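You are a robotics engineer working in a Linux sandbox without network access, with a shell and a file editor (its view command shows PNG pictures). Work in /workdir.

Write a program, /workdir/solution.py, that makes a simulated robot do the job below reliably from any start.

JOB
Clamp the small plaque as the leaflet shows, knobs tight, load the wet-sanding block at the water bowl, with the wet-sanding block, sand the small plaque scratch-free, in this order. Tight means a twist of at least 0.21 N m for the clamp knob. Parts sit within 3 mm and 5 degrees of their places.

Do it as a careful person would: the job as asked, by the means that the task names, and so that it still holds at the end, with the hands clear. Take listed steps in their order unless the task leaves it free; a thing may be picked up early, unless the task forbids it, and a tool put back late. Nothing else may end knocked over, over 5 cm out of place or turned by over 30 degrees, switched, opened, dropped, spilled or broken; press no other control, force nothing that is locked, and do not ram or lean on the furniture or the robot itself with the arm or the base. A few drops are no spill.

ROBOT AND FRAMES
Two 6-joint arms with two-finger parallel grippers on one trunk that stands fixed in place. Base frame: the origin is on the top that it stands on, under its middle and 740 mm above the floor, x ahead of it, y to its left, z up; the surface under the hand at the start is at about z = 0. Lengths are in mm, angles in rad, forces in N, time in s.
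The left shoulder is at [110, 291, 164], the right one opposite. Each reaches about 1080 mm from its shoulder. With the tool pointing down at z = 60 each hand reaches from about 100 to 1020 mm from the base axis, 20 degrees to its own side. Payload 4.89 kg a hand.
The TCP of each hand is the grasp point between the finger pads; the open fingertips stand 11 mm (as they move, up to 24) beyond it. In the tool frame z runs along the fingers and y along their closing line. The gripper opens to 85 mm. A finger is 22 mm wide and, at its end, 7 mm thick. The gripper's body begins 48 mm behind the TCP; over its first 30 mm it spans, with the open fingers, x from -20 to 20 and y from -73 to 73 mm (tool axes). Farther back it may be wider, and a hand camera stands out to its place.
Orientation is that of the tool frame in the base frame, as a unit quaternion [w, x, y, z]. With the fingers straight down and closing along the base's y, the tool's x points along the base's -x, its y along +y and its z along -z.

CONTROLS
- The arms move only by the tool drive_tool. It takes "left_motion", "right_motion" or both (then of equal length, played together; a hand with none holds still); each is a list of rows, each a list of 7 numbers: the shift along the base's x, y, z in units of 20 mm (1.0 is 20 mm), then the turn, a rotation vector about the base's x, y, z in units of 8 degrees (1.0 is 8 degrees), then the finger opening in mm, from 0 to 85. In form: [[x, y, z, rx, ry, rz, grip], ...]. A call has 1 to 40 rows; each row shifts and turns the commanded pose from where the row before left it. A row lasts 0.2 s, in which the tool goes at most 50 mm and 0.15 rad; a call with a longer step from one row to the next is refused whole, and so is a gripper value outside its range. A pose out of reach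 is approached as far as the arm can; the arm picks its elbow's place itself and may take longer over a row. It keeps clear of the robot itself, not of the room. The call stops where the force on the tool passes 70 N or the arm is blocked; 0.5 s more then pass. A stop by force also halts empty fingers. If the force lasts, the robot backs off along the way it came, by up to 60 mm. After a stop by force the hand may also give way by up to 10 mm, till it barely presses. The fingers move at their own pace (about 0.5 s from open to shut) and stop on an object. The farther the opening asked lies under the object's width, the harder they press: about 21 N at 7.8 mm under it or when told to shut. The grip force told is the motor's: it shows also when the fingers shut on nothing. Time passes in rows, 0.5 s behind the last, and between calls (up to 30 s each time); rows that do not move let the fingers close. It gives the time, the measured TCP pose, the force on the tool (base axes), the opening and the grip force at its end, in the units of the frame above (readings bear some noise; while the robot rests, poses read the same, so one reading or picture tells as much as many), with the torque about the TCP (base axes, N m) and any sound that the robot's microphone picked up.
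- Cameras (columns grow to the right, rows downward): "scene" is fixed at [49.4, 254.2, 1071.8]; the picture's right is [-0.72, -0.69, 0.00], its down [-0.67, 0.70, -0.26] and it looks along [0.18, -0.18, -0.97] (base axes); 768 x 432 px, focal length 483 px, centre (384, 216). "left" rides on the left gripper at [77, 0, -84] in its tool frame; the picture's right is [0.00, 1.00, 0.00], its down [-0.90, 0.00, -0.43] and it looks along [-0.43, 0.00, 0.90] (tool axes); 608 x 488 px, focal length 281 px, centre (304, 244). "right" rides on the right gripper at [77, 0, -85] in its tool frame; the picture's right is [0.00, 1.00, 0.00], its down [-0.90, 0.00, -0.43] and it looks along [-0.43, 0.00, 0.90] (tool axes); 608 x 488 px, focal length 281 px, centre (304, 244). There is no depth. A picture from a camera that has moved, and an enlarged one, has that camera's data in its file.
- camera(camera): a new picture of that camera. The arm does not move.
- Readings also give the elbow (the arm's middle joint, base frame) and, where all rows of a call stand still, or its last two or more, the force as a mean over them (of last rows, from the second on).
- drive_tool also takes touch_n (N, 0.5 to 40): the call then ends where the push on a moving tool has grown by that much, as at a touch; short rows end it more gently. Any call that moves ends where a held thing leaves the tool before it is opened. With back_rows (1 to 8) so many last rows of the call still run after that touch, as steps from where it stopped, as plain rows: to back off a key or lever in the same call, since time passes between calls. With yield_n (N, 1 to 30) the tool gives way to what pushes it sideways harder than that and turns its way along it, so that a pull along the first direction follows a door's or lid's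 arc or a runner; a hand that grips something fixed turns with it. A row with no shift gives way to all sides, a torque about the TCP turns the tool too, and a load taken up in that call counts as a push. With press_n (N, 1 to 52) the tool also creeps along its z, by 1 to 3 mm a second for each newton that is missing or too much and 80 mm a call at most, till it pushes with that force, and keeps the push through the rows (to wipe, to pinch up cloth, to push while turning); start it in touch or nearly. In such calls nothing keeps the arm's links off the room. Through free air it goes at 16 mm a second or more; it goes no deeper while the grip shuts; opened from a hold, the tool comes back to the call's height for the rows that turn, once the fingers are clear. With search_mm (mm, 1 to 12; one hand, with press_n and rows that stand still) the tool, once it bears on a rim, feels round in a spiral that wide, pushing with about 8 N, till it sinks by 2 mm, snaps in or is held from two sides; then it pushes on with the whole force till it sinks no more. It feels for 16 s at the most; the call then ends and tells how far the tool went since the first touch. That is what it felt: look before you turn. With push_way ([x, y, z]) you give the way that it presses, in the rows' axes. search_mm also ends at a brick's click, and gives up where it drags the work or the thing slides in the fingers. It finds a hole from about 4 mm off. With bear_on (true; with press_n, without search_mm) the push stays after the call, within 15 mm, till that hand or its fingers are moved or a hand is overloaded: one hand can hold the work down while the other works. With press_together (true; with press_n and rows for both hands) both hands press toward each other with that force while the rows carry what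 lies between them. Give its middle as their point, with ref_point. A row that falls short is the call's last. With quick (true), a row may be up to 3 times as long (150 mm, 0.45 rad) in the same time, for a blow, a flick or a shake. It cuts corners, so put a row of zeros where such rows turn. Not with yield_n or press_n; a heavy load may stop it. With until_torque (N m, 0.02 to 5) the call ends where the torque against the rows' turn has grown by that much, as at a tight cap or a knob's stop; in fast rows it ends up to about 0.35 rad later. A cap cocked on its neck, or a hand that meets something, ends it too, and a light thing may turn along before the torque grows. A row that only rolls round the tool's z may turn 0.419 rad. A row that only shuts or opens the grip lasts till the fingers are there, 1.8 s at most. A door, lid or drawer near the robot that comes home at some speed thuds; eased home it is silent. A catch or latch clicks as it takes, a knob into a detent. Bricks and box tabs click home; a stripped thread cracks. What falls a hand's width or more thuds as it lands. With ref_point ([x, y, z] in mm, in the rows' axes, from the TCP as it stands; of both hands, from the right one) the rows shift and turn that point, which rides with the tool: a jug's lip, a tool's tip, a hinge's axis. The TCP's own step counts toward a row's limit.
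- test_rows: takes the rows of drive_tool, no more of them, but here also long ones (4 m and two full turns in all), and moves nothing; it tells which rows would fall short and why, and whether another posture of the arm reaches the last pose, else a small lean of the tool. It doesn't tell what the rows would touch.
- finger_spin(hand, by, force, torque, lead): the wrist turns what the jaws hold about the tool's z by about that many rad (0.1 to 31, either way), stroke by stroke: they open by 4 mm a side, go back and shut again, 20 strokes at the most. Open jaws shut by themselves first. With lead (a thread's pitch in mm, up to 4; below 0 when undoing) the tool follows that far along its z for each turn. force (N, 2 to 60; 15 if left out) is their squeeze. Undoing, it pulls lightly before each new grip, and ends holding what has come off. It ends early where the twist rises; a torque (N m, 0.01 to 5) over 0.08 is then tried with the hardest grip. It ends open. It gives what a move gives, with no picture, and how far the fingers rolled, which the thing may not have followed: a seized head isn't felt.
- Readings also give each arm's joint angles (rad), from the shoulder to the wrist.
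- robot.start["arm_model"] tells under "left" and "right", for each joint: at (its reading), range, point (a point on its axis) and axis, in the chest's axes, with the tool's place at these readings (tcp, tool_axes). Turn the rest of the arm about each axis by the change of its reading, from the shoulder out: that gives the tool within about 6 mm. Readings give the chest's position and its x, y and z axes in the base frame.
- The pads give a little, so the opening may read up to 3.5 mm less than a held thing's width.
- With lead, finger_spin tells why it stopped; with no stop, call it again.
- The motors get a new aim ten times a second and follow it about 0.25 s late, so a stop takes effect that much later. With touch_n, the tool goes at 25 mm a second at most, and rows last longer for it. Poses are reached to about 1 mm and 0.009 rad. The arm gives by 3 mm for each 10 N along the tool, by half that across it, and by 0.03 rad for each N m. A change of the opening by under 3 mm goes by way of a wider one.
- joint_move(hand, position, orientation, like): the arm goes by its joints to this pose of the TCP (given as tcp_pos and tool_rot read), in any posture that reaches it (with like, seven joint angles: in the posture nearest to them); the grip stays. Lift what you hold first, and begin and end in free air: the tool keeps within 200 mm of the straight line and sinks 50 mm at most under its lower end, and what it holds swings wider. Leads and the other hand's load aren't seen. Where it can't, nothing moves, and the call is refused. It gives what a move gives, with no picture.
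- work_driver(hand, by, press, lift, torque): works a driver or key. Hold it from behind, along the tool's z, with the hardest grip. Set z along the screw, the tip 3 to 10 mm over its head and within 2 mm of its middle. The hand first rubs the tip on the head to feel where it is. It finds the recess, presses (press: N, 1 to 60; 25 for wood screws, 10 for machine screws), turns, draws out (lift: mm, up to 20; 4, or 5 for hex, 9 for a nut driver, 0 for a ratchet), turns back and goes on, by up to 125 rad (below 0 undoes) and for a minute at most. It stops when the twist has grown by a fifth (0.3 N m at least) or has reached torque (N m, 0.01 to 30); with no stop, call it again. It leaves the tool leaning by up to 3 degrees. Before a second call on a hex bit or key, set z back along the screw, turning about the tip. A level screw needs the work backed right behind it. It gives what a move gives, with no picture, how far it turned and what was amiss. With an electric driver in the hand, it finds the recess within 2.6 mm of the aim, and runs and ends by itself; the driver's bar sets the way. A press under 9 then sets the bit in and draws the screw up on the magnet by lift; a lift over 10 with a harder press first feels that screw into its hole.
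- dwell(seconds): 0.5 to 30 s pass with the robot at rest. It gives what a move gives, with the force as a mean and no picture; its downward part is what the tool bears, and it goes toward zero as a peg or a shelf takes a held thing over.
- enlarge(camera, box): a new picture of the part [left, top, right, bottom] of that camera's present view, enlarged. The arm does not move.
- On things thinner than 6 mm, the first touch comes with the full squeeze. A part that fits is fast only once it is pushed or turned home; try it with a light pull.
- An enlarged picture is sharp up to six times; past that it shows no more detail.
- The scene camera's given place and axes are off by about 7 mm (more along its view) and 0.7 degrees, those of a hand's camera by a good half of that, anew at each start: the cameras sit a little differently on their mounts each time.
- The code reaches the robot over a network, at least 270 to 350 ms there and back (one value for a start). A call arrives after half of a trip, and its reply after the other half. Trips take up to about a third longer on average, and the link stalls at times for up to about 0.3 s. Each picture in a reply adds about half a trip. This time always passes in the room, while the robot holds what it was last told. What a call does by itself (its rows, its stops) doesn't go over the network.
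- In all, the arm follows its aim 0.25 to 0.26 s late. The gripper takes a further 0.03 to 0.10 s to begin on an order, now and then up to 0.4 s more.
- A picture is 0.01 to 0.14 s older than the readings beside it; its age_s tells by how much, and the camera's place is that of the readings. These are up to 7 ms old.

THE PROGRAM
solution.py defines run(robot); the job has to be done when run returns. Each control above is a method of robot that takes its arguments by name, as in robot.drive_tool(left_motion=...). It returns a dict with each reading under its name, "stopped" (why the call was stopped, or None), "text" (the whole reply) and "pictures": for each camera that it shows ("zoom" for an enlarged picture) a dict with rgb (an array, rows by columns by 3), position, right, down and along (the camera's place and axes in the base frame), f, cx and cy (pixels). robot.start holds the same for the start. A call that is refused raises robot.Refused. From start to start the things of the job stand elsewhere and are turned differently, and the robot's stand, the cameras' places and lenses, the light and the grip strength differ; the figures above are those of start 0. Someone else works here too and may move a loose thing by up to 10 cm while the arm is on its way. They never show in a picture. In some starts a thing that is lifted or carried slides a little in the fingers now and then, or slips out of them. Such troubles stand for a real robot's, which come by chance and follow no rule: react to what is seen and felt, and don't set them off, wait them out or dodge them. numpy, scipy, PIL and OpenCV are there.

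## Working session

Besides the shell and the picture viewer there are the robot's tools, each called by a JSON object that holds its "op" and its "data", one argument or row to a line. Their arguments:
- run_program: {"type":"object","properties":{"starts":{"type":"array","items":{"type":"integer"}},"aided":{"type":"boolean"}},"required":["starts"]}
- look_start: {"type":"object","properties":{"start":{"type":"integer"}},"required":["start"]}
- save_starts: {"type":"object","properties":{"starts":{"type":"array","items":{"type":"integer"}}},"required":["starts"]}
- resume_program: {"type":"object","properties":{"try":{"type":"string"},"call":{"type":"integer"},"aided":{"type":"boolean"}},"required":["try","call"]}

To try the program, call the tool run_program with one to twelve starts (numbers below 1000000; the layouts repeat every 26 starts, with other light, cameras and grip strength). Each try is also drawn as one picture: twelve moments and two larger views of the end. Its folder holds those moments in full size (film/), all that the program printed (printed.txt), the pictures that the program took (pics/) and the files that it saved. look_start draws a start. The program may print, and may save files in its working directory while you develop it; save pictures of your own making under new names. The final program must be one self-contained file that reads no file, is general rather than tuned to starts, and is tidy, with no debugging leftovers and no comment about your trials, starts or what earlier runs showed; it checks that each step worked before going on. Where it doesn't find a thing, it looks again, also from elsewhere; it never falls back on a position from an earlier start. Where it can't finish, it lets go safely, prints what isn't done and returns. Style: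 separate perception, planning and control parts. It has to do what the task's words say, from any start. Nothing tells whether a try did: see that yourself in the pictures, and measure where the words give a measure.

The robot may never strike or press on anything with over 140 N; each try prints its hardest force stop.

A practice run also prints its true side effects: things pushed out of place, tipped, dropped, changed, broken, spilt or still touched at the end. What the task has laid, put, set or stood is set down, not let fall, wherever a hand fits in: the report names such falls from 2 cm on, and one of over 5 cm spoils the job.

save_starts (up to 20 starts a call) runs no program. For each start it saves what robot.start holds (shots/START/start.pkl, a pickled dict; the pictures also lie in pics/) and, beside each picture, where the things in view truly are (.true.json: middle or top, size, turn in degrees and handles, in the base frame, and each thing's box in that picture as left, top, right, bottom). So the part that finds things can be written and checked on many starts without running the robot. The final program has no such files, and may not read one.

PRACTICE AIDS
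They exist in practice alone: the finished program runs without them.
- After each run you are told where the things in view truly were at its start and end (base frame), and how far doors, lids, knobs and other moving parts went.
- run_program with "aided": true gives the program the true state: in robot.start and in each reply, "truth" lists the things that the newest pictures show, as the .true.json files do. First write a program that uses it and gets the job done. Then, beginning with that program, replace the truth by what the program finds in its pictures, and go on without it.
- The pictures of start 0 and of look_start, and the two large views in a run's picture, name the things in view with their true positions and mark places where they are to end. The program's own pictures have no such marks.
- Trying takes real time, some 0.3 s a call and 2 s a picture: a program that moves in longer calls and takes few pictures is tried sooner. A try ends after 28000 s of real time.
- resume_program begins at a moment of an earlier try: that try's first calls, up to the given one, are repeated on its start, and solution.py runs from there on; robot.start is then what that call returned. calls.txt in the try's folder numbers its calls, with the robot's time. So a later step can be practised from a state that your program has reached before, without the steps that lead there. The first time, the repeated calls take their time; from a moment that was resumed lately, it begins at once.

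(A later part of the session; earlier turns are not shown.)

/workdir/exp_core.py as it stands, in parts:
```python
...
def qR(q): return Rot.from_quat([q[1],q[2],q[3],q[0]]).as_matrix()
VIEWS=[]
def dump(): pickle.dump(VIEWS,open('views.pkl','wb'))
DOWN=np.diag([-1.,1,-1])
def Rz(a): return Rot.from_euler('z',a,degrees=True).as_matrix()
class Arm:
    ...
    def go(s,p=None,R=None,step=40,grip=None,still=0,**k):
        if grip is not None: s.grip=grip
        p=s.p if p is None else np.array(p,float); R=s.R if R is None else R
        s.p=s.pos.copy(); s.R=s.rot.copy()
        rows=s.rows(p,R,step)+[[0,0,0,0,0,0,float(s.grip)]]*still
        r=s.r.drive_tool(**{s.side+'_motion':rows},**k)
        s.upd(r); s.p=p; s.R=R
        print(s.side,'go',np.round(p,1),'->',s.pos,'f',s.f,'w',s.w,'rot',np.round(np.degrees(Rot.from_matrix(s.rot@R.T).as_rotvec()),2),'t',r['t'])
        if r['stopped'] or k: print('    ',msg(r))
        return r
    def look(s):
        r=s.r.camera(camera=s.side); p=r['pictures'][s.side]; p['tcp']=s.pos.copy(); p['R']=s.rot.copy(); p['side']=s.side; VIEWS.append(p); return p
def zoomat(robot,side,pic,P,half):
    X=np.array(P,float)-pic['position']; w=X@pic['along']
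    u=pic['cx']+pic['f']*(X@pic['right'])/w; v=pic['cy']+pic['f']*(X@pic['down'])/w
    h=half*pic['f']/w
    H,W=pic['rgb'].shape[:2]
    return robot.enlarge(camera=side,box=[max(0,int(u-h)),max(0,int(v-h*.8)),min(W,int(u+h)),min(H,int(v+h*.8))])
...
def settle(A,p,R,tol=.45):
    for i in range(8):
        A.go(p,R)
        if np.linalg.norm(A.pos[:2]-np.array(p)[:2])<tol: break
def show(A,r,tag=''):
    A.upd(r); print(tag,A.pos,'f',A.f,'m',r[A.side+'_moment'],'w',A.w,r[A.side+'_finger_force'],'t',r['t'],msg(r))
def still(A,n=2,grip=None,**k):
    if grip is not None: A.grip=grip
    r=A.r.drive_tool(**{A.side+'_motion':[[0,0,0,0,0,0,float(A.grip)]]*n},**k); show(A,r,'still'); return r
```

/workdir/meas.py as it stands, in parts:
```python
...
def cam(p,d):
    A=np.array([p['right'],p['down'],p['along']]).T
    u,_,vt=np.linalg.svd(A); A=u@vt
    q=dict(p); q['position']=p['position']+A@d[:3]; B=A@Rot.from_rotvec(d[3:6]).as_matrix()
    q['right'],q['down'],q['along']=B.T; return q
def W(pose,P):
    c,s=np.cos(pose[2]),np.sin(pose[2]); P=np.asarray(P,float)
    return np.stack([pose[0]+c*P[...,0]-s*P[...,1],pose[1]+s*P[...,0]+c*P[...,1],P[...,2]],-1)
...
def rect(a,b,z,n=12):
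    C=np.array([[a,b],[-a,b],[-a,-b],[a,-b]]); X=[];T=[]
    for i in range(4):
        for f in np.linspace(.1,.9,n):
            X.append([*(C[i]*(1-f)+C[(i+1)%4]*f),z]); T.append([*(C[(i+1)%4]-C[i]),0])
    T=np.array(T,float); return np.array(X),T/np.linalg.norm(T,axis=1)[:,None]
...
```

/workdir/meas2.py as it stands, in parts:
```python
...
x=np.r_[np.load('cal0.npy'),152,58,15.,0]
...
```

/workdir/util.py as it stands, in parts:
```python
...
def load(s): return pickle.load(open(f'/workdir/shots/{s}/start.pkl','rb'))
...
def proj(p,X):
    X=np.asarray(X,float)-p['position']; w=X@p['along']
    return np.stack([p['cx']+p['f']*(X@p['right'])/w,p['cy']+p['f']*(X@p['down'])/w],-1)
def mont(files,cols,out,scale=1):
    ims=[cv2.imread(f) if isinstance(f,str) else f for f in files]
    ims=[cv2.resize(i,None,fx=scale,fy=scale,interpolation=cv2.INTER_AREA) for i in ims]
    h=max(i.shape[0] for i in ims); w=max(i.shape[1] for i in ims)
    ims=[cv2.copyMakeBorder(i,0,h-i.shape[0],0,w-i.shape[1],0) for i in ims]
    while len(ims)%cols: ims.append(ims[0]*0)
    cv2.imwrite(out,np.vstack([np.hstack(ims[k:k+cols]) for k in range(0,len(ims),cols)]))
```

```bash
cd /workdir; d=$(ls -d runs/* | tail -1); cat $d/printed.txt | cut -c1-420 | head -70; python3 -c "
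from util import *
V=pickle.load(open('$d/views.pkl','rb')); print(len(V))
mont([v['rgb'][60:,100:508,::-1] for v in V],5,'v/a.png',0.8)"
```

```text
right go [400. -50. 300.] -> [398.9 -50.5 298.3] f [0.7 0.2 0.1] w 85.2 rot [ 0.11 -0.23  0.  ] t 1.7
right go [ 185.6 -153.3  120. ] -> [ 186.6 -152.4  120.2] f [-0.9  0.1 -0.3] w 69.8 rot [-0.13 -0.22  0.14] t 4.4
right go [ 185.6 -153.3   40. ] -> [ 186.4 -153.4   39.7] f [ 0.7 -0.6  0.3] w 69.8 rot [-0.25 -0.03 -0.17] t 5.8
right go [ 185.6 -153.3   23. ] -> [ 185.7 -154.    23.6] f [-0.1  0.2 -0.2] w 69.8 rot [ 0.19  0.13 -0.17] t 7.1
still [ 185.3 -154.3   23.3] f [0.3 0.1 0.1] m [-0.01, 0.02, 0.02] w 51.7 20.7 t 9.0 
still [ 185.3 -154.3   23.3] f [-0.2  0.6 -1. ] m [0.0, 0.01, 0.01] w 51.7 20.6 t 10.3 
right go [ 185.6 -153.3   90. ] -> [ 183.6 -152.6   90.6] f [-0.1 -0.4  0.2] w 51.7 rot [ 0.19  0.13 -0.17] t 11.5
right go [241.  -72.3  90. ] -> [242.7 -74.3  89.6] f [ 0.6  0.5 -1.3] w 51.7 rot [-0.08  0.35  0.45] t 14.9
right go [296.3   8.8  90. ] -> [296.5  10.8  89.9] f [ 0.2  0.5 -1.5] w 51.7 rot [0.16 0.   0.16] t 17.8
right go [296.3   8.8  73.6] -> [295.7   8.1  74. ] f [-0.6  0.3 -0.5] w 51.7 rot [-0.41 -0.24 -0.32] t 18.9
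right go [296.3   8.8  73.6] -> [296.7   9.6  73.9] f [-0.1  0.2 -0.4] w 51.7 rot [-0.    0.16  0.16] t 19.9
right go [296.3   8.8  73.6] -> [296.6   9.5  73.8] f [ 0.4  0.6 -0.1] w 51.7 rot [-0.    0.16  0.16] t 21.0
right go [296.3   8.8  73.6] -> [296.1   8.5  72.7] f [ 0.4  1.3 -1.1] w 51.7 rot [-0.    0.16  0.16] t 22.0
right go [296.3   8.8  33.6] -> [296.5   7.7  68.3] f [-0.2 -0.5 -0.1] w 51.7 rot [ 0.08 -0.08 -0.4 ] t 24.1
     stopped in row 4 (right hand): the force on the tool changed by as much as was asked; the commanded pose now lies on the row's line, as far along as the tool got
still [296.5   7.7  68.5] f [-0.8 -0.1  0.4] m [0.0, 0.03, 0.0] w 51.7 20.7 t 25.5 
still [296.5   7.7  68.5] f [0.6 0.2 0.8] m [-0.01, 0.02, -0.01] w 68.5 0.0 t 27.3 
right go [296.3   8.8 120. ] -> [297.    9.8 119.8] f [ 0.  -0.5 -0.6] w 68.5 rot [ 0.24 -0.24  0.08] t 28.6
right go [120.  96. 120.] -> [118.2  94.4 119.9] f [0.2 0.  0.1] w 70.5 rot [-0.34 -0.46  0.11] t 32.3
right go [120.  96.  40.] -> [121.3  95.3  39.8] f [ 0.2 -0.2  0.8] w 70.5 rot [ 0.    0.11 -0.11] t 33.6
right go [120.  96.  40.] -> [119.8  96.5  40.1] f [-0.1 -0.4  0.4] w 70.5 rot [ 0.11  0.   -0.11] t 34.6
right go [120.  96.  23.] -> [119.2  96.6  23.5] f [-0.3  0.   0.1] w 70.5 rot [ 0.11  0.   -0.11] t 35.9
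still [119.1  96.6  23.7] f [ 0.4  0.4 -0.3] m [-0.01, -0.02, 0.0] w 51.8 21.0 t 37.6 
still [119.1  96.6  23.7] f [-0.4  0.  -0.2] m [-0.02, 0.01, 0.01] w 51.8 20.8 t 38.9 
right go [120.  96.  90.] -> [121.6  96.3  90.4] f [-0.5  0.1 -0.9] w 51.8 rot [-0.23 -0.11  0.11] t 40.1
right go [208.2 147.9  90. ] -> [207.5 147.6  88.3] f [-0.3 -0.3 -0.2] w 51.8 rot [ 0.04 -0.11 -0.08] t 42.7
right go [296.3 199.9  90. ] -> [296.  200.3  91.4] f [-0.2 -0.2  0. ] w 51.8 rot [-0.16  0.16 -0.08] t 44.7
right go [296.3 199.9  73.5] -> [294.8 200.7  73.3] f [-0.3 -0.8 -0.3] w 51.8 rot [-0.08  0.08 -0.08] t 45.8
right go [296.3 199.9  73.5] -> [296.4 199.2  73.4] f [ 0.1 -0.1 -0.5] w 51.8 rot [-0.   -0.16 -0.16] t 46.8
right go [296.3 199.9  73.5] -> [296.9 199.8  73.7] f [-0.6  0.2 -0.7] w 51.8 rot [ 0.08 -0.08  0.4 ] t 47.9
right go [296.3 199.9  73.5] -> [296.8 199.8  73.5] f [-0.3  0.3 -0.1] w 51.8 rot [-0.   -0.16 -0.08] t 48.9
right go [296.3 199.9  73.5] -> [295.9 200.6  73.4] f [-0.5 -0.7 -0.1] w 51.8 rot [-0.08 -0.08 -0.08] t 49.9
right go [296.3 199.9  73.5] -> [296.2 200.4  73.2] f [-0.3  0.2 -0.5] w 51.8 rot [ 0.    0.65 -0.08] t 51.0
right go [296.3 199.9  73.5] -> [296.1 199.2  73.1] f [ 0.4  0.6 -0.2] w 51.8 rot [-0.   -0.16  0.4 ] t 52.0
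right go [296.3 199.9  73.5] -> [296.7 199.6  73.9] f [-0.4  0.1  0.4] w 51.8 rot [-0.08 -0.08 -0.08] t 53.1
right go [296.3 199.9  33.5] -> [296.4 199.5  68.1] f [ 0.2  0.3 -0.2] w 51.8 rot [ 0.4  -0.24 -0.08] t 55.3
     stopped in row 4 (right hand): the force on the tool changed by as much as was asked; the commanded pose now lies on the row's line, as far along as the tool got
still [296.  198.9  68.3] f [-0.3 -0.8  0.2] m [0.03, -0.03, 0.0] w 51.8 20.0 t 56.7 
still [296.3 199.3  68.5] f [ 0.2 -0.1  0.2] m [-0.03, -0.04, -0.01] w 68.4 0.0 t 58.5 
right go [296.3 199.9 120. ] -> [296.3 198.9 119.9] f [1.1 0.6 0.1] w 68.4 rot [-0.   -0.49 -0.08] t 59.8
right go [ 281. -119.  120.] -> [ 281.4 -117.2  118.8] f [-0.1  0.3  0.4] w 55.1 rot [ 0.34  0.   -0.23] t 63.5
right go [ 281. -119.   50.] -> [ 279.3 -117.6   51.9] f [ 0.  -0.1  0. ] w 55.1 rot [-0.11  0.34  0.46] t 64.8
right go [ 281. -119.   50.] -> [ 281.4 -119.4   50.1] f [ 0.3  0.4 -1.1] w 55.1 rot [-0.34 -0.23 -0.11] t 65.8
right go [ 281. -119.   50.] -> [ 281.5 -119.5   50.1] f [ 0.7 -0.4  0.5] w 55.1 rot [ 0.46 -0.23 -0.11] t 66.9
right go [ 281. -119.   50.] -> [ 281.5 -119.6   49.1] f [0.9 1.  0.2] w 55.1 rot [ 0.    0.23 -0.11] t 67.9
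right go [ 281. -119.   50.] -> [ 281.6 -119.5   49.2] f [0.8 0.2 0.1] w 55.1 rot [ 0.    0.23 -0.11] t 69.0
right go [ 281. -119.   50.] -> [ 280.2 -119.6   50.2] f [ 0.2 -1.4 -0.1] w 55.1 rot [-0.34 -0.23  0.34] t 70.0
right go [ 281. -119.   50.] -> [ 280.8 -118.9   50.2] f [-0.4  0.3  0.3] w 55.1 rot [ 0.    0.23 -0.11] t 71.0
right go [ 281.  -119.    30.5] -> [ 280.4 -119.1   30.5] f [0.1 0.  0.3] w 55.1 rot [ 0.34 -0.11 -0.11] t 72.7
still [ 280.4 -119.1   30.5] f [0.7 0.2 0.8] m [-0.01, 0.0, 0.0] w 31.6 20.6 t 74.1 
still [ 280.4 -119.1   30.5] f [ 0.3  0.  -0.1] m [-0.04, -0.02, -0.01] w 31.6 20.4 t 75.4 
right go [ 281. -119.  100.] -> [ 281.6 -118.6  100.5] f [0.4 0.3 0.2] w 31.6 rot [-0.23 -0.34 -0.11] t 76.6
right go [296.3 -19.3 100. ] -> [295.4 -18.4  98.9] f [ 0.2  0.5 -1. ] w 31.6 rot [-0.23  0.23  0.34] t 78.6
right go [296.3 -19.3  80.5] -> [296.6 -20.2  81.3] f [ 0.1 -0.2 -0.2] w 31.6 rot [ 0.34 -0.23  0.23] t 79.7
right go [296.3 -19.3  80.5] -> [296.6 -18.7  80.4] f [-0.3 -0.2 -0.6] w 31.6 rot [-0.11  0.11 -0.34] t 80.7
right go [296.3 -19.3  80.5] -> [296.6 -20.3  80.3] f [ 0.  -0.4 -0.2] w 31.6 rot [-0.11  0.11  0.23] t 81.7
right go [296.3 -19.3  80.5] -> [296.7 -19.   80.3] f [-0.8  0.3 -0.6] w 31.6 rot [ 0.23 -0.11 -0.11] t 82.8
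right go [296.3 -19.3  80.5] -> [295.7 -19.7  81.3] f [-0.3  0.1 -0.8] w 31.6 rot [ 0.11 -0.11 -0.11] t 83.8
right go [296.3 -19.3  80.5] -> [296.6 -18.9  80.3] f [-0.3 -0.4 -1.1] w 31.6 rot [-0.23  0.34 -0.11] t 84.9
right go [296.3 -19.3  80.5] -> [296.5 -19.   80.2] f [-0.7  0.  -0.3] w 31.6 rot [ 0.11 -0.11  0.34] t 85.9
right go [296.3 -19.3  50.5] -> [296.6 -19.1  76.5] f [-0.4 -0.9  0.3] w 31.6 rot [ 0.11 -0.11  0.34] t 87.9
     stopped in row 3 (right hand): the force on the tool changed by as much as was asked; the commanded pose now lies on the row's line, as far along as the tool got
still [296.6 -19.   76.5] f [ 0.  -0.3  1.1] m [-0.02, -0.01, -0.01] w 31.6 21.2 t 89.3 
spin [306.4 -26.5  85.4] f [ 0.3 -0.2 -0.7] m [0.01, -0.01, 0.01] w 0.0 12.2 t 109.2 fingers rolled: 1.92 | strokes: 2 | stopped: the grip shut on nothing
right go [306.4 -26.5 145.4] -> [306.5 -26.8 147.2] f [ 0.3 -0.6 -0.2] w 60.4 rot [-0.23  0.   -0.11] t 112.4
13
```

View /workdir/v/a.png

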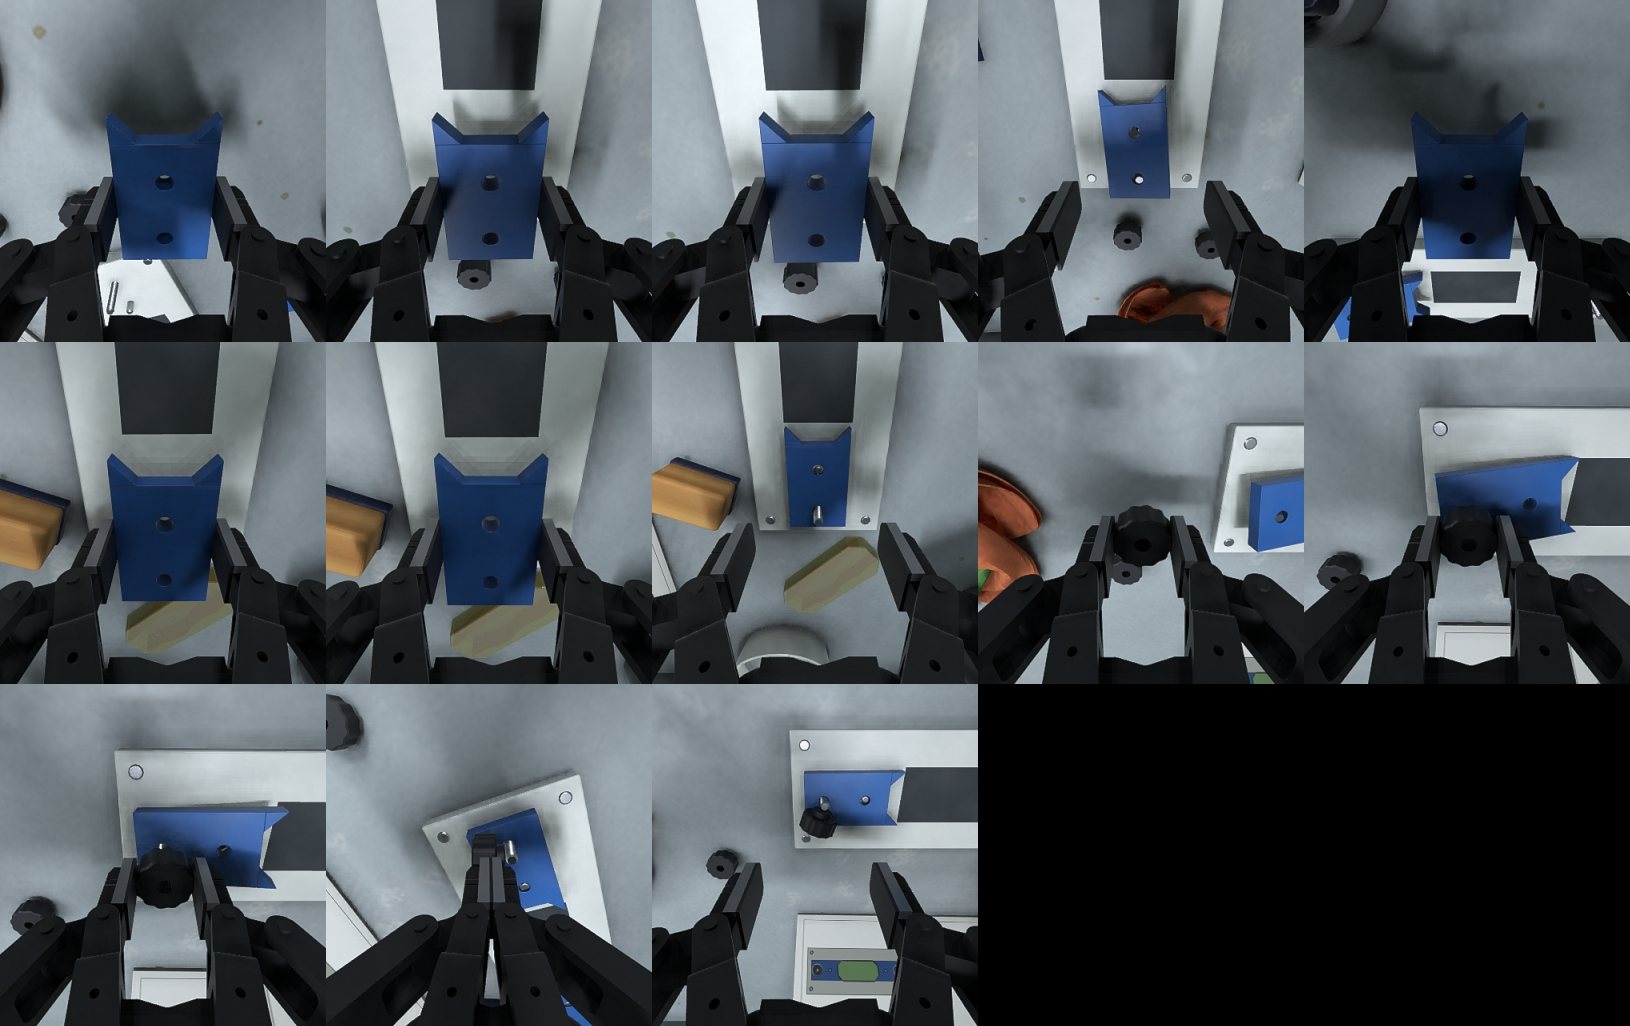

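```bash
cd /workdir; sed -i "s/^        print(s.side,'go'/        if r['stopped'] or k or VERB: print(s.side,'go'/; s/^VIEWS=\[\]/VIEWS=[]; VERB=False/" exp_core.py
cat exp_core.py > solution.py; cat >> solution.py <<'EOF'
def run(robot):
    L=Arm(robot,'left'); R=Arm(robot,'right')
    J=np.array([296.3,104.4])
    R.go([400,-50,300])
    def jaw(c,yaw,sgn,psi,psi2,err):
        u=np.array([np.cos(np.radians(yaw)),np.sin(np.radians(yaw))]); c=c+27.5*u
        R.go([*c,120],Rz(psi)@DOWN,grip=70)
        settle(R,[*c,40],Rz(psi)@DOWN,1)
        R.go([*c,22.5],step=10)
        g=R.pos.copy(); still(R,1,0)
        R.go([*c,90]); R.look()
        off=(g[:2]-c)@u
        t=J+np.array([0,sgn*(123.75+off)])+err
        R.go([*((c+t)/2),90],Rz((psi+psi2)/2)@DOWN)
        R.go([*t,90],Rz(psi2)@DOWN)
        settle(R,[*t,g[2]+49],Rz(psi2)@DOWN); print('target',t,R.pos,g)
        R.go([*t,g[2]+10],step=2,touch_n=3)
        still(R,3,press_n=8,search_mm=3); R.look()
        still(R,3)
        still(R,1,68); R.go([*t,120]); R.look()
    jaw(np.array([185.6,-153.3]),68,-1,68,-90,[0,0])
    jaw(np.array([120,96.]),0,1,0,90,[1.5,1])
    c=np.array([281,-119.]); t=J+[0,-123.75]
    R.go([*c,120],DOWN,grip=55); settle(R,[*c,50],DOWN); R.go([*c,30.5],step=5); g=R.pos.copy(); still(R,1,0); 
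    R.go([*c,100]); R.look(); R.go([*t,100]); settle(R,[*t,g[2]+49],DOWN); print('target',t,R.pos,g)
    R.go([*t,g[2]+20],step=2,touch_n=3); still(R,3,press_n=6,search_mm=3); R.look()
    for i in range(6):
        r=robot.finger_spin(hand='right',by=31,force=15,torque=.3,lead=1.25); show(R,r,'spin'); R.look()
        if 'nothing' in r['text'] or 'twist' in r['text']: break
    R.grip=60; R.go(R.pos+[0,0,60],R.rot); R.look()
    dump()
EOF
```

```text
(no output)
```

{"op": "run_program", "data": {
  "starts": [0]
}}

```text
start 0: the program ran to its end; ended at 261 s after 64 calls; force stops 0; side effects: none; picture: runs/010_start0/film.png
truly, at the start (base frame, mm): small plaque middle [282.0, 331.0, 9.0], turned 44.0 degrees; jig jaw middle [185.0, -153.0, 6.0], turned 68.0 degrees; jig jaw middle [120.0, 96.0, 6.0], turned 0.0 degrees; clamp knob middle [281.0, -119.0, 10.0], turned 140.0 degrees; clamp knob middle [378.0, -134.0, 10.0], turned 137.0 degrees; wet-sanding block middle [406.0, 215.0, 21.0], turned 159.0 degrees; water bowl middle [343.0, 492.0, 22.0], turned -76.0 degrees; sanding leaflet middle [564.0, 157.0, 133.0], turned -91.0 degrees
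truly, at the end (base frame, mm): small plaque middle [282.0, 331.0, 9.0], turned 44.0 degrees; jig jaw middle [296.0, 8.0, 22.0], turned -90.0 degrees; jig jaw middle [295.0, 201.0, 22.0], turned 90.0 degrees; clamp knob middle [295.0, -19.0, 38.0], turned 120.0 degrees; clamp knob middle [378.0, -134.0, 10.0], turned 137.0 degrees; wet-sanding block middle [406.0, 215.0, 21.0], turned 159.0 degrees; water bowl middle [343.0, 492.0, 22.0], turned -76.0 degrees; orange t-shirt middle [353.0, -317.0, 31.0]; sanding leaflet middle [564.0, 157.0, 133.0], turned -91.0 degrees
se now lies on the row's line, as far along as the tool got
still [295.7 -19.6  38.9] f [-1.7  0.3 -0.6] m [0.03, 0.02, 0.0] w 52.3 20.8 t 29.1 the right tool went since the first touch: [0.1, -0.9, -0.2] | stopped in row 3 (right hand): it sank and bears again, or is held from two sides; the commanded pose is now the measured one
still [295.7 -19.6  38.9] f [ 0.6 -1.3 -0.5] m [-0.04, 0.02, -0.01] w 52.3 21.0 t 31.1 
still [295.7 -19.6  38.9] f [0.  0.6 0.4] m [-0.01, -0.03, 0.0] w 68.6 0.0 t 32.3 
still [147.7  94.5  22. ] f [-0.2  0.8  0.2] m [-0.03, -0.03, 0.0] w 51.9 21.0 t 42.0 
target [297.8  229.85] [297.5 229.8  70.1] [148.2  95.2  21.7]
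right go [297.8 229.8  31.7] -> [297.5 230.2  67.8] f [0.6 0.1 0.1] w 51.9 rot [0.   0.   0.08] t 53.7
     stopped in row 4 (right hand): the force on the tool changed by as much as was asked; the commanded pose now lies on the row's line, as far along as the tool got
still [294.2 229.8  38.1] f [-1.   0.   0.5] m [0.03, 0.03, 0.0] w 51.9 20.9 t 60.3 the right tool went since the first touch: [-3.3, -0.2, -29.9] | stopped in row 3 (right hand): it sank and bears again, or is held from two sides; the commanded pose is now the measured one
still [294.4 229.8  38.2] f [-0.6 -0.6  0.1] m [-0.01, 0.04, -0.04] w 51.9 21.1 t 62.3 
still [294.4 229.8  38.1] f [-0.2  0.  -0.4] m [-0.01, -0.01, 0.0] w 68.1 0.0 t 63.5 
still [ 281.1 -118.5   31.3] f [-0.4  0.6  0.4] m [0.03, 0.03, -0.01] w 32.0 21.0 t 80.5 
target [296.3  -19.35] [296.  -19.6  79.8] [ 280.7 -118.8   31.2]
right go [296.3 -19.3  51.2] -> [295.4 -19.9  75.7] f [ 0.   0.3 -0.8] w 32.0 rot [ 0.   -0.23  0.  ] t 86.6
     stopped in row 4 (right hand): the force on the tool changed by as much as was asked; the commanded pose now lies on the row's line, as far along as the tool got
still [294.9 -18.8  66.7] f [0.2 0.  1.2] m [0.06, -0.03, -0.05] w 31.4 20.7 t 92.7 the right tool went since the first touch: [0.0, 0.2, -0.2] | stopped in row 3 (right hand): it sank and bears again, or is held from two sides; the commanded pose is now the measured one
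spin [295.  -19.1  63.7] f [-0.3 -0.1 -1.2] m [0.05, -0.01, 0.0] w 47.2 0.1 t 154.6 fingers rolled: 17.628 | strokes: 7
spin [295.3 -18.4  59.9] f [-0.6  0.   1. ] m [-0.01, 0.0, 0.03] w 47.3 0.0 t 216.2 fingers rolled: 15.708 | strokes: 6
spin [294.2 -19.4  59.2] f [ 0.4  0.  -0.5] m [0.0, -0.02, -0.02] w 47.0 0.2 t 258.1 fingers rolled: 4.974 | strokes: 5 | stopped: the twist at the wrist rose to the torque asked for
```

```bash
cd /workdir; d=$(ls -d runs/* | tail -1); cat $d/printed.txt | cut -c1-420 | head -22; python3 -c "
from util import *
V=pickle.load(open('$d/views.pkl','rb')); print(len(V))
mont([v['rgb'][60:,100:508,::-1] for v in V],5,'v/a.png',0.8)"
```

```text
still [ 194.9 -127.6   23.2] f [ 0.8  0.1 -0.4] m [0.0, 0.02, -0.02] w 52.3 20.8 t 11.1 
target [296.3        -18.88431122] [296.3 -18.8  72.3] [ 194.9 -127.9   22.6]
right go [296.3 -18.9  32.6] -> [296.  -18.9  68. ] f [-0.2 -1.2 -0.6] w 52.3 rot [ 0.08 -0.24 -0.16] t 21.3
     stopped in row 3 (right hand): the force on the tool changed by as much as was asked; the commanded pose now lies on the row's line, as far along as the tool got
still [295.7 -19.6  38.9] f [-1.7  0.3 -0.6] m [0.03, 0.02, 0.0] w 52.3 20.8 t 29.1 the right tool went since the first touch: [0.1, -0.9, -0.2] | stopped in row 3 (right hand): it sank and bears again, or is held from two sides; the commanded pose is now the measured one
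still [295.7 -19.6  38.9] f [ 0.6 -1.3 -0.5] m [-0.04, 0.02, -0.01] w 52.3 21.0 t 31.1 
still [295.7 -19.6  38.9] f [0.  0.6 0.4] m [-0.01, -0.03, 0.0] w 68.6 0.0 t 32.3 
still [147.7  94.5  22. ] f [-0.2  0.8  0.2] m [-0.03, -0.03, 0.0] w 51.9 21.0 t 42.0 
target [297.8  229.85] [297.5 229.8  70.1] [148.2  95.2  21.7]
right go [297.8 229.8  31.7] -> [297.5 230.2  67.8] f [0.6 0.1 0.1] w 51.9 rot [0.   0.   0.08] t 53.7
     stopped in row 4 (right hand): the force on the tool changed by as much as was asked; the commanded pose now lies on the row's line, as far along as the tool got
still [294.2 229.8  38.1] f [-1.   0.   0.5] m [0.03, 0.03, 0.0] w 51.9 20.9 t 60.3 the right tool went since the first touch: [-3.3, -0.2, -29.9] | stopped in row 3 (right hand): it sank and bears again, or is held from two sides; the commanded pose is now the measured one
still [294.4 229.8  38.2] f [-0.6 -0.6  0.1] m [-0.01, 0.04, -0.04] w 51.9 21.1 t 62.3 
still [294.4 229.8  38.1] f [-0.2  0.  -0.4] m [-0.01, -0.01, 0.0] w 68.1 0.0 t 63.5 
still [ 281.1 -118.5   31.3] f [-0.4  0.6  0.4] m [0.03, 0.03, -0.01] w 32.0 21.0 t 80.5 
target [296.3  -19.35] [296.  -19.6  79.8] [ 280.7 -118.8   31.2]
right go [296.3 -19.3  51.2] -> [295.4 -19.9  75.7] f [ 0.   0.3 -0.8] w 32.0 rot [ 0.   -0.23  0.  ] t 86.6
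     stopped in row 4 (right hand): the force on the tool changed by as much as was asked; the commanded pose now lies on the row's line, as far along as the tool got
still [294.9 -18.8  66.7] f [0.2 0.  1.2] m [0.06, -0.03, -0.05] w 31.4 20.7 t 92.7 the right tool went since the first touch: [0.0, 0.2, -0.2] | stopped in row 3 (right hand): it sank and bears again, or is held from two sides; the commanded pose is now the measured one
spin [295.  -19.1  63.7] f [-0.3 -0.1 -1.2] m [0.05, -0.01, 0.0] w 47.2 0.1 t 154.6 fingers rolled: 17.628 | strokes: 7
spin [295.3 -18.4  59.9] f [-0.6  0.   1. ] m [-0.01, 0.0, 0.03] w 47.3 0.0 t 216.2 fingers rolled: 15.708 | strokes: 6
spin [294.2 -19.4  59.2] f [ 0.4  0.  -0.5] m [0.0, -0.02, -0.02] w 47.0 0.2 t 258.1 fingers rolled: 4.974 | strokes: 5 | stopped: the twist at the wrist rose to the torque asked for
12
```

View /workdir/v/a.png

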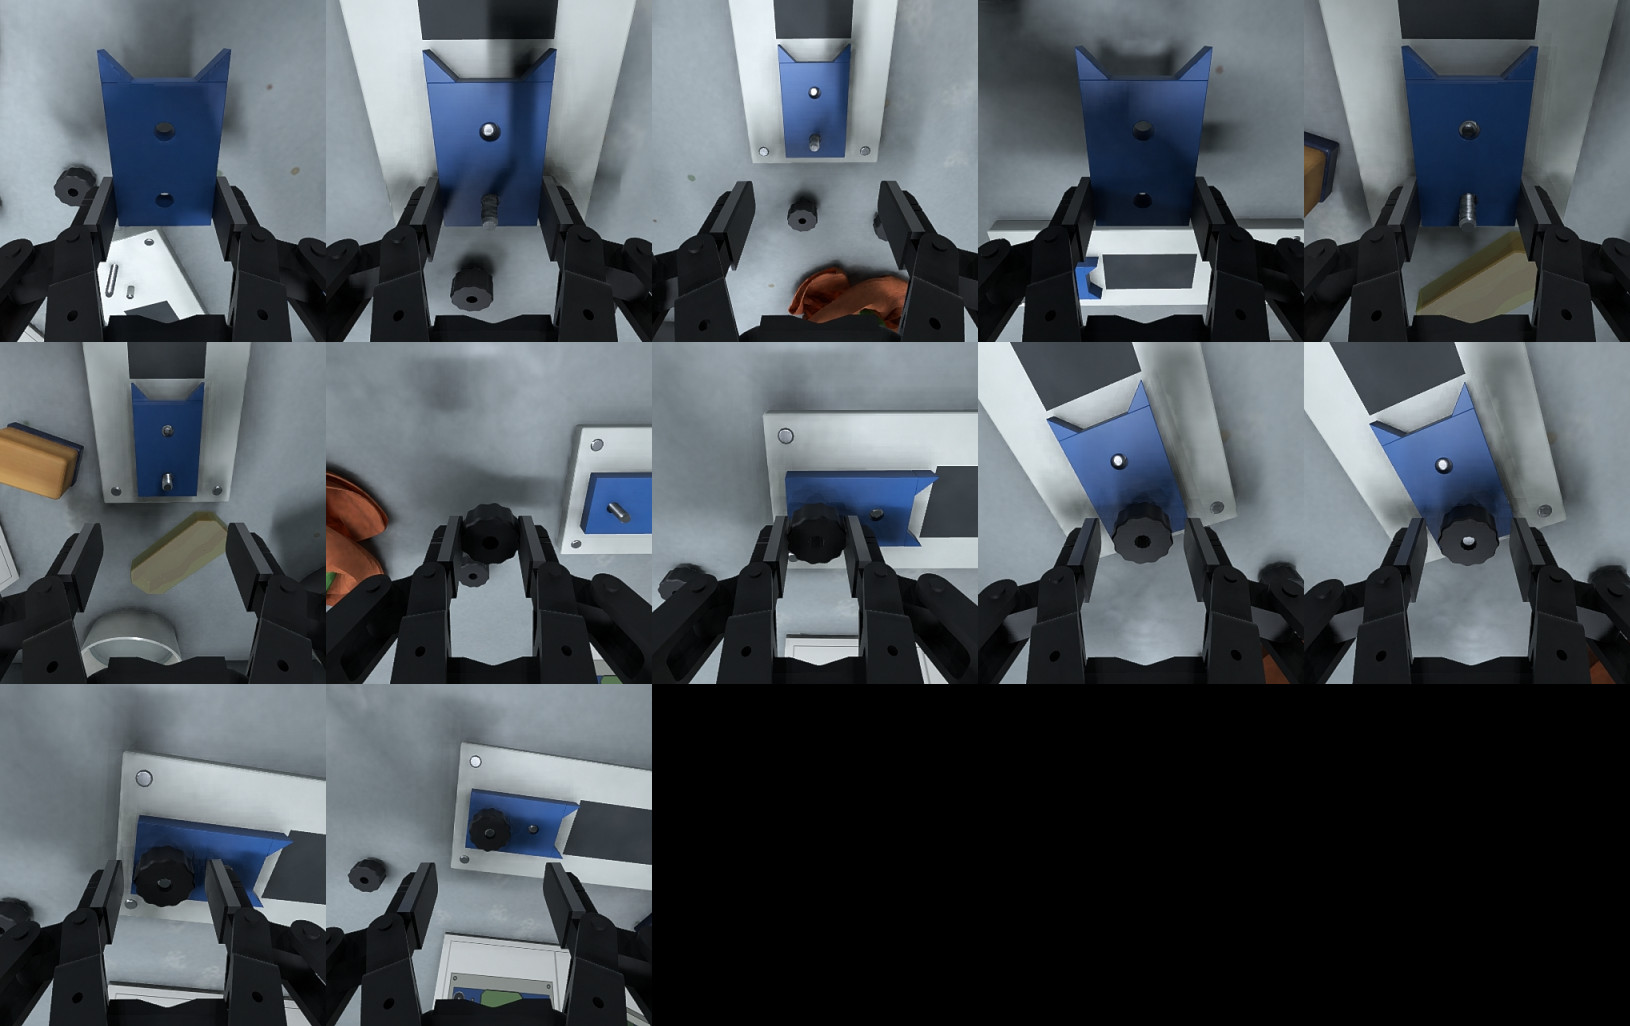

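```bash
cd /workdir; python3 - <<'EOF'
from meas import *
np.set_printoptions(suppress=True,linewidth=200,precision=4)
for p in V[:9]+V[10:14:2]+V[14:26:4]:
    A=np.array([p['right'],p['down'],p['along']]).T
    print(p['R'].T@(p['position']-p['tcp']), np.degrees(Rot.from_matrix(p['R'].T@A).as_euler('xyz')).round(2),p['age_s'])
EOF
```

```text
[ 75.8039  -0.4874 -83.8457] [-25.57   0.03  89.94] 0.032
[ 75.7368   0.0096 -84.7577] [-25.64  -0.04  90.07] 0.021
[ 76.4773  -0.7355 -84.1   ] [-25.44  -0.06  90.06] 0.036
[ 77.3844  -1.1616 -84.4114] [-25.32  -0.02  90.07] 0.015
[ 76.0994   0.6725 -84.5558] [-25.52  -0.03  89.83] 0.015
[ 76.8364   0.917  -84.283 ] [-25.62   0.02  89.85] 0.027
[ 76.7445   1.4616 -84.4266] [-25.52   0.08  90.06] 0.038
[ 75.9891   0.0407 -83.7345] [-25.55  -0.06  89.97] 0.032
[ 75.0348  -0.4628 -84.2534] [-25.57  -0.2   89.99] 0.02
[ 76.7456  -1.035  -84.2001] [-25.36  -0.04  90.1 ] 0.025
[ 76.1236   0.759  -83.9862] [-25.67   0.01  89.99] 0.023
[ 75.4691   0.2892 -84.1497] [-25.57  -0.04  90.09] 0.037
[ 76.2072   0.5338 -83.9776] [-25.61   0.01  89.9 ] 0.037
[ 76.4119  -1.0338 -84.3184] [-25.44  -0.09  90.06] 0.021
```

```bash
cd /workdir; python3 - <<'EOF'
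from meas import *
np.set_printoptions(suppress=True,linewidth=200,precision=3)
for run in ('008','010'):
  V=[p for p in pickle.load(open(f'runs/{run}_start0/views.pkl','rb')) if p['f']<300]
  A=np.vstack([np.hstack([p['R'],np.eye(3)]) for p in V]); b=np.concatenate([p['position']-p['tcp'] for p in V])
  s=np.linalg.lstsq(A,b,rcond=None)[0]; print(s); print((A@s-b).reshape(-1,3).T)
  def res(x):
    return np.concatenate([Rot.from_matrix((Rot.from_rotvec(x[3:]).as_matrix()@p['R']@Rot.from_rotvec(x[:3]).as_matrix()).T@np.array([p['right'],p['down'],p['along']]).T).as_rotvec() for p in V])
  r=least_squares(res,[-.35,-.35,1.5,0,0,0]); print(r.x*1000, (r.fun.reshape(-1,3).T*1000).round(1))
for s in range(8):
    d=load(s); print([ (d['pictures'][k]['position']-d[k+'_tcp_pos']).round(1) for k in ('left','right')], d['pictures']['left']['f'],d['pictures']['right']['f'],d['pictures']['left']['along'])
EOF
```

```text
[ 76.781   0.059 -84.707   1.109  -0.157  -0.481]
[[ 0.138  0.141  0.269 -0.113  0.238  0.251 -0.294  0.03  -0.64   0.025  0.179 -0.2    0.038  0.234  0.367  0.009 -0.196  0.139  0.076 -0.051 -0.083 -0.142 -0.241  0.067 -0.141  0.039 -0.14 ]
 [ 0.395 -0.11  -0.023  0.443  0.131 -0.216 -0.045 -0.139  0.356  0.002  0.064 -0.397 -0.401 -0.041  0.072  0.011  0.152  0.134 -0.059 -0.009 -0.081  0.286 -0.244 -0.424  0.194 -0.014 -0.037]
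 [ 0.383 -0.087  0.125 -0.183 -0.33  -0.058 -0.225  0.158 -0.029  0.024  0.245  0.077 -0.477  0.074  0.332  0.011 -0.176  0.381 -0.017 -0.248  0.022  0.271  0.072 -0.57   0.272 -0.318  0.272]]
[-348.744 -348.454 1541.953   -1.864   -1.328   -0.377] [[-0.4 -1.6 -0.5  0.7  1.4 -0.7  1.  -0.1 -0.4  0.3 -1.2 -0.4  1.  -0.3 -1.8 -0.8  2.6 -1.9  0.3  0.9 -1.2  0.3  0.9  1.1  1.2 -0.7  0.4]
 [ 2.5  0.4  0.3  0.3  0.5  0.1 -0.3  0.6 -1.5 -0.  -0.1  0.2 -0.4  1.2  0.5 -0.3  0.5  2.  -1.   1.2 -1.2 -0.8 -1.1 -2.5 -1.1 -0.2  0.4]
 [ 0.3  0.9  1.6  1.7 -2.7 -2.5  0.8  0.7 -0.6  2.1 -0.1  2.1  0.7 -0.9  1.   0.7 -1.  -0.2  0.1 -1.3  0.2 -1.  -0.3 -0.9 -0.2  0.3 -1.2]]
[ 76.746   0.03  -78.995   1.035   0.006   5.276]
[[-0.359  0.134  0.034 -0.01  -0.173  0.111  0.306 -0.025 -0.161  0.066  0.044  0.033]
 [-0.352  0.038 -0.162  0.008 -0.003  0.315 -0.269  0.163  0.081  0.282 -0.097 -0.002]
 [-0.129  0.178  0.078  0.37   0.296  0.036 -0.522  0.062 -0.003 -0.006  0.076 -0.436]]
[-346.334 -352.951 1560.058   -1.344   -1.377   18.432] [[ 0.2  0.3  0.4  0.  -0.2  0.9 -1.4 -0.8 -0.4  0.7  0.   0.4]
 [-0.1  0.6  0.7 -0.8  0.6  0.   0.2  1.6 -1.2  0.2 -0.3 -1.6]
 [ 0.6 -0.1  0.   0.4  0.6  1.2 -0.7  1.1 -1.5 -0.9  1.1 -1.8]]
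[array([-76.9,   0. ,  84.9]), array([-75.6,  -0.1,  84.1])] 281.2 281.2 [ 0.431 -0.001 -0.902]
[array([-77.2,  -0.4,  84.7]), array([-77.2,   0.4,  84.4])] 281.2 281.2 [ 0.432  0.001 -0.902]
[array([-77. ,  -0.2,  84.9]), array([-77.5,  -0.7,  84.5])] 281.2 281.2 [ 0.43   0.    -0.903]
[array([-76.7,   0.2,  84.8]), array([-76.5,  -1. ,  84.2])] 281.2 281.2 [ 0.432 -0.001 -0.902]
[array([-76.8,  -0.3,  85. ]), array([-77.1,  -0.8,  84.1])] 281.2 281.2 [ 0.43   0.    -0.903]
[array([-77. ,   0. ,  85.1]), array([-77.6,   0.4,  84.4])] 281.2 281.2 [ 0.431 -0.    -0.902]
[array([-77. ,   0.3,  85. ]), array([-76.3,   1. ,  84.2])] 281.2 281.2 [ 0.429  0.001 -0.903]
[array([-77. ,  -0.3,  84.8]), array([-77.3,  -0.8,  84.3])] 281.2 281.2 [ 0.431  0.001 -0.902]
```

```bash
cd /workdir; python3 - <<'EOF'
exec(open('meas2.py').read().split("print(np.round(x,4),np.std")[0])
M=Rot.from_rotvec([0,0,0])
A0=np.array([[0,1,0],[-.9023,0,-.431],[-.431,0,.9023]]).T
def camT(p,mode):
    q=dict(p)
    if mode in(1,2): q['position']=p['tcp']+p['R']@[76.8,0,-84.5]
    if mode==1: q['right'],q['down'],q['along']=(p['R']@A0).T
    return q
def res2(x,mode):
    out=[]
    for j,(i,o) in enumerate(zip(idx,obs)):
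        q=cam(camT(V[i],mode),x)
        for k,dims in enumerate((x[9:12],x[14:17])):
            X=rect(*dims,24)[0]; X[:,2]+=X[:,0]*x[18]+X[:,1]*x[19]
            uv=proj(q,W(x[6:9],X))
            out.append((((uv-o[k][0])*o[k][1]).sum(1)+x[13 if k==0 else 17])*o[k][2])
    return np.concatenate(out)
for mode in (0,1,2):
    r=least_squares(res2,np.r_[x,0,0],loss='cauchy',f_scale=.3,args=(mode,))
    print(mode,np.round(r.x,4),np.std(r.fun),r.cost)
    print(np.round(r.fun[:len(idx)*192].reshape(-1,8,24).mean(2),2).std())
EOF
```

```text
0 [    -0.7607     -1.1473      1.6546     -0.008       0.0017      0.0025    296.3101    104.4619      1.5708     47.8352     27.7998     15.5722 -85283.6189     -0.0884    154.1076     58.9612
     14.3815     -0.7038     -0.0028     -0.0035] 0.2438929630419181 27.113477758731573
0.1470902348563039
1 [ -1.4972  -0.7739   1.6287  -0.0062   0.0055   0.0038 294.9534 104.8935   1.5706  47.9483  27.9934  16.4424  56.9216   0.2143 153.5224  58.9095  15.8916  -0.2853   0.0006  -0.0011] 0.36816061486958906 45.99099883521818
0.30239930278763255
2 [ -0.7661  -1.7153   1.6494  -0.0106   0.002    0.0034 295.2552 104.7794   1.5699  47.8045  27.7249  15.9974   9.6959  -0.1625 153.628   58.5754  15.1325  -0.9992  -0.0026  -0.0021] 0.331288285635995 42.06650874629945
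0.2654155287328946
```

```bash
cd /workdir; tail -3 runs/010_start0/calls.txt; cat exp_core.py > solution.py; cat >> solution.py <<'EOF'
def run(robot):
    robot.start=robot.dwell(seconds=.5)
    L=Arm(robot,'left'); R=Arm(robot,'right')
    J=np.array([295.1,104.8])
    c=np.array([378,-134.]); t=J+[0,124]
    R.go([*c,120],DOWN,grip=55); settle(R,[*c,50],DOWN); R.go([*c,30.5],step=5); g=R.pos.copy(); still(R,1,0); 
    R.go([*c,100]);  R.go([*t,100]); settle(R,[*t,g[2]+50],DOWN); print('target',t,R.pos,g)
    R.go([*t,g[2]+20],step=2,touch_n=3); still(R,3,press_n=6,search_mm=3)
    for i in range(6):
        r=robot.finger_spin(hand='right',by=31,force=15,torque=.3,lead=1.25); show(R,r,'spin')
        if 'nothing' in r['text'] or 'twist' in r['text']: break
    R.grip=60; R.go(R.pos+[0,0,60],R.rot); R.look()
    R.go([330,0,150],DOWN);R.go([300,-250,250],DOWN)
    c=np.array([282,331.]); 
    L.go([*c,120],Rz(44)@DOWN,grip=72); settle(L,[*c,50],Rz(44)@DOWN,.8); L.go([*c,25],step=5); g=L.pos.copy(); still(L,1,0)
    L.go([*c,95]); L.look(); L.go([*J,95],Rz(90)@DOWN); settle(L,[*J,g[2]+33],Rz(90)@DOWN); L.look()
    L.go([*J,g[2]+10],step=2,touch_n=4); still(L,3,press_n=8,search_mm=3); L.look()
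    still(L,1,70); L.go([*J,120]); p=L.look(); zoomat(robot,'left',p,[*J,34],70)
    dump()
EOF
```

```text
62 258.5 s camera
63 259.9 s drive_tool
64 260.2 s camera
```

{"op": "resume_program", "data": {
  "try": "runs/010_start0",
  "call": 63
}}

```text
start 0: the program ran to its end; ended at 489 s after 47 calls; force stops 2, the hardest at 70 N; side effects: none; picture: runs/011_start0/film.png
truly, at the start (base frame, mm): small plaque middle [282.0, 331.0, 9.0], turned 44.0 degrees; jig jaw middle [185.0, -153.0, 6.0], turned 68.0 degrees; jig jaw middle [120.0, 96.0, 6.0], turned 0.0 degrees; clamp knob middle [281.0, -119.0, 10.0], turned 140.0 degrees; clamp knob middle [378.0, -134.0, 10.0], turned 137.0 degrees; wet-sanding block middle [406.0, 215.0, 21.0], turned 159.0 degrees; water bowl middle [343.0, 492.0, 22.0], turned -76.0 degrees; sanding leaflet middle [564.0, 157.0, 133.0], turned -91.0 degrees
truly, at the end (base frame, mm): small plaque middle [294.0, 319.0, 9.0], turned 43.0 degrees; jig jaw middle [294.0, 9.0, 22.0], turned -91.0 degrees; jig jaw middle [295.0, 202.0, 22.0], turned 90.0 degrees; clamp knob middle [295.0, -19.0, 38.0], turned 118.0 degrees; clamp knob middle [295.0, 229.0, 38.0], turned -106.0 degrees; wet-sanding block middle [406.0, 215.0, 21.0], turned 159.0 degrees; water bowl middle [343.0, 492.0, 22.0], turned -76.0 degrees; orange t-shirt middle [353.0, -317.0, 31.0]; sanding leaflet middle [564.0, 157.0, 133.0], turned -91.0 degrees
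still [ 377.8 -134.3   31.4] f [-0.9 -0.9  0. ] m [-0.03, 0.03, -0.01] w 32.2 20.7 t 270.3 
target [295.1 228.8] [295.3 229.2  80.6] [ 377.9 -134.3   31.1]
right go [295.1 228.8  51.1] -> [295.5 228.7  71.8] f [-0.4  0.9  0.2] w 32.2 rot [ 0.34  0.11 -0.23] t 278.9
     stopped in row 7 (right hand): the force on the tool changed by as much as was asked; the commanded pose now lies on the row's line, as far along as the tool got
still [294.5 228.9  66.9] f [0.1 1.  0.6] m [-0.01, -0.03, -0.01] w 32.2 20.8 t 284.0 the right tool went since the first touch: [-0.2, 0.0, -0.1] | stopped in row 3 (right hand): it sank and bears again, or is held from two sides; the commanded pose is now the measured one
spin [295.  229.1  63.5] f [ 0.  -0.4 -0.8] m [-0.01, -0.01, 0.02] w 48.1 0.1 t 346.4 fingers rolled: 17.279 | strokes: 7
spin [295.6 229.4  61. ] f [0.1 0.2 0.3] m [0.02, -0.02, 0.0] w 48.1 0.0 t 406.6 fingers rolled: 15.708 | strokes: 6
spin [295.6 229.3  60.5] f [ 0.2 -0.9  0.9] m [0.02, 0.02, -0.02] w 48.1 0.0 t 441.8 fingers rolled: 5.219 | strokes: 4 | stopped: the twist at the wrist rose to the torque asked for
still [281.9 330.4  41.8] f [-1.2  0.8  7.7] m [-0.04, 0.06, 0.02] w 0.1 11.2 t 455.3 
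left go [282. 331.  95.] -> [281.2 331.4  52.7] f [-0.1 -0.5  0.3] w 0.1 rot [ 0.07 -0.47  0.05] t 456.5
     stopped in row 2 (left hand): the held thing left the tool; the commanded pose is now the measured one
left go [295.1 104.8  95. ] -> [272.9 227.5  67.9] f [-9.4  3.5  8.2] w 0.1 rot [  2.69   2.85 -22.1 ] t 458.8
     stops so far: 1, the hardest at 70 N | stopped in row 5 (left hand): the force on the tool passed its limit at 70 N (the readings are from after the stop); the commanded pose is now the measured one
left go [295.1 104.8  50. ] -> [295.4 104.8  49. ] f [-0.2  0.  -0.4] w 0.1 rot [-0.08 -0.08  0.16] t 471.5
     stops so far: 1, the hardest at 70 N
still [299.8 106.   39.8] f [-0.8  0.7  1.5] m [0.04, -0.01, -0.01] w 0.1 17.0 t 483.9 the left tool went since the first touch: [4.2, 0.4, 0.0] | stops so far: 2, the hardest at 70 N | stopped in row 3 (left hand): the force on the tool passed its limit at 70 N (the readings are from after the stop); the commanded pose is now the measured one
still [299.7 105.9  39.8] f [ 0.7 -0.4  0.5] m [0.0, -0.04, -0.03] w 70.7 0.0 t 486.0 stops so far: 2, the hardest at 70 N
```

```bash
cd /workdir; d=$(ls -d runs/* | tail -1); tail -3 $d/calls.txt;  python3 -c "
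from util import *
V=pickle.load(open('$d/views.pkl','rb')); print(len(V))
mont([v['rgb'][:,:,::-1] for v in V]+glob.glob('$d/pics/*zoom.png'),3,'v/a.png',0.8)"
```

```text
108 487.5 s drive_tool
109 487.8 s camera
110 488.3 s enlarge
5
```

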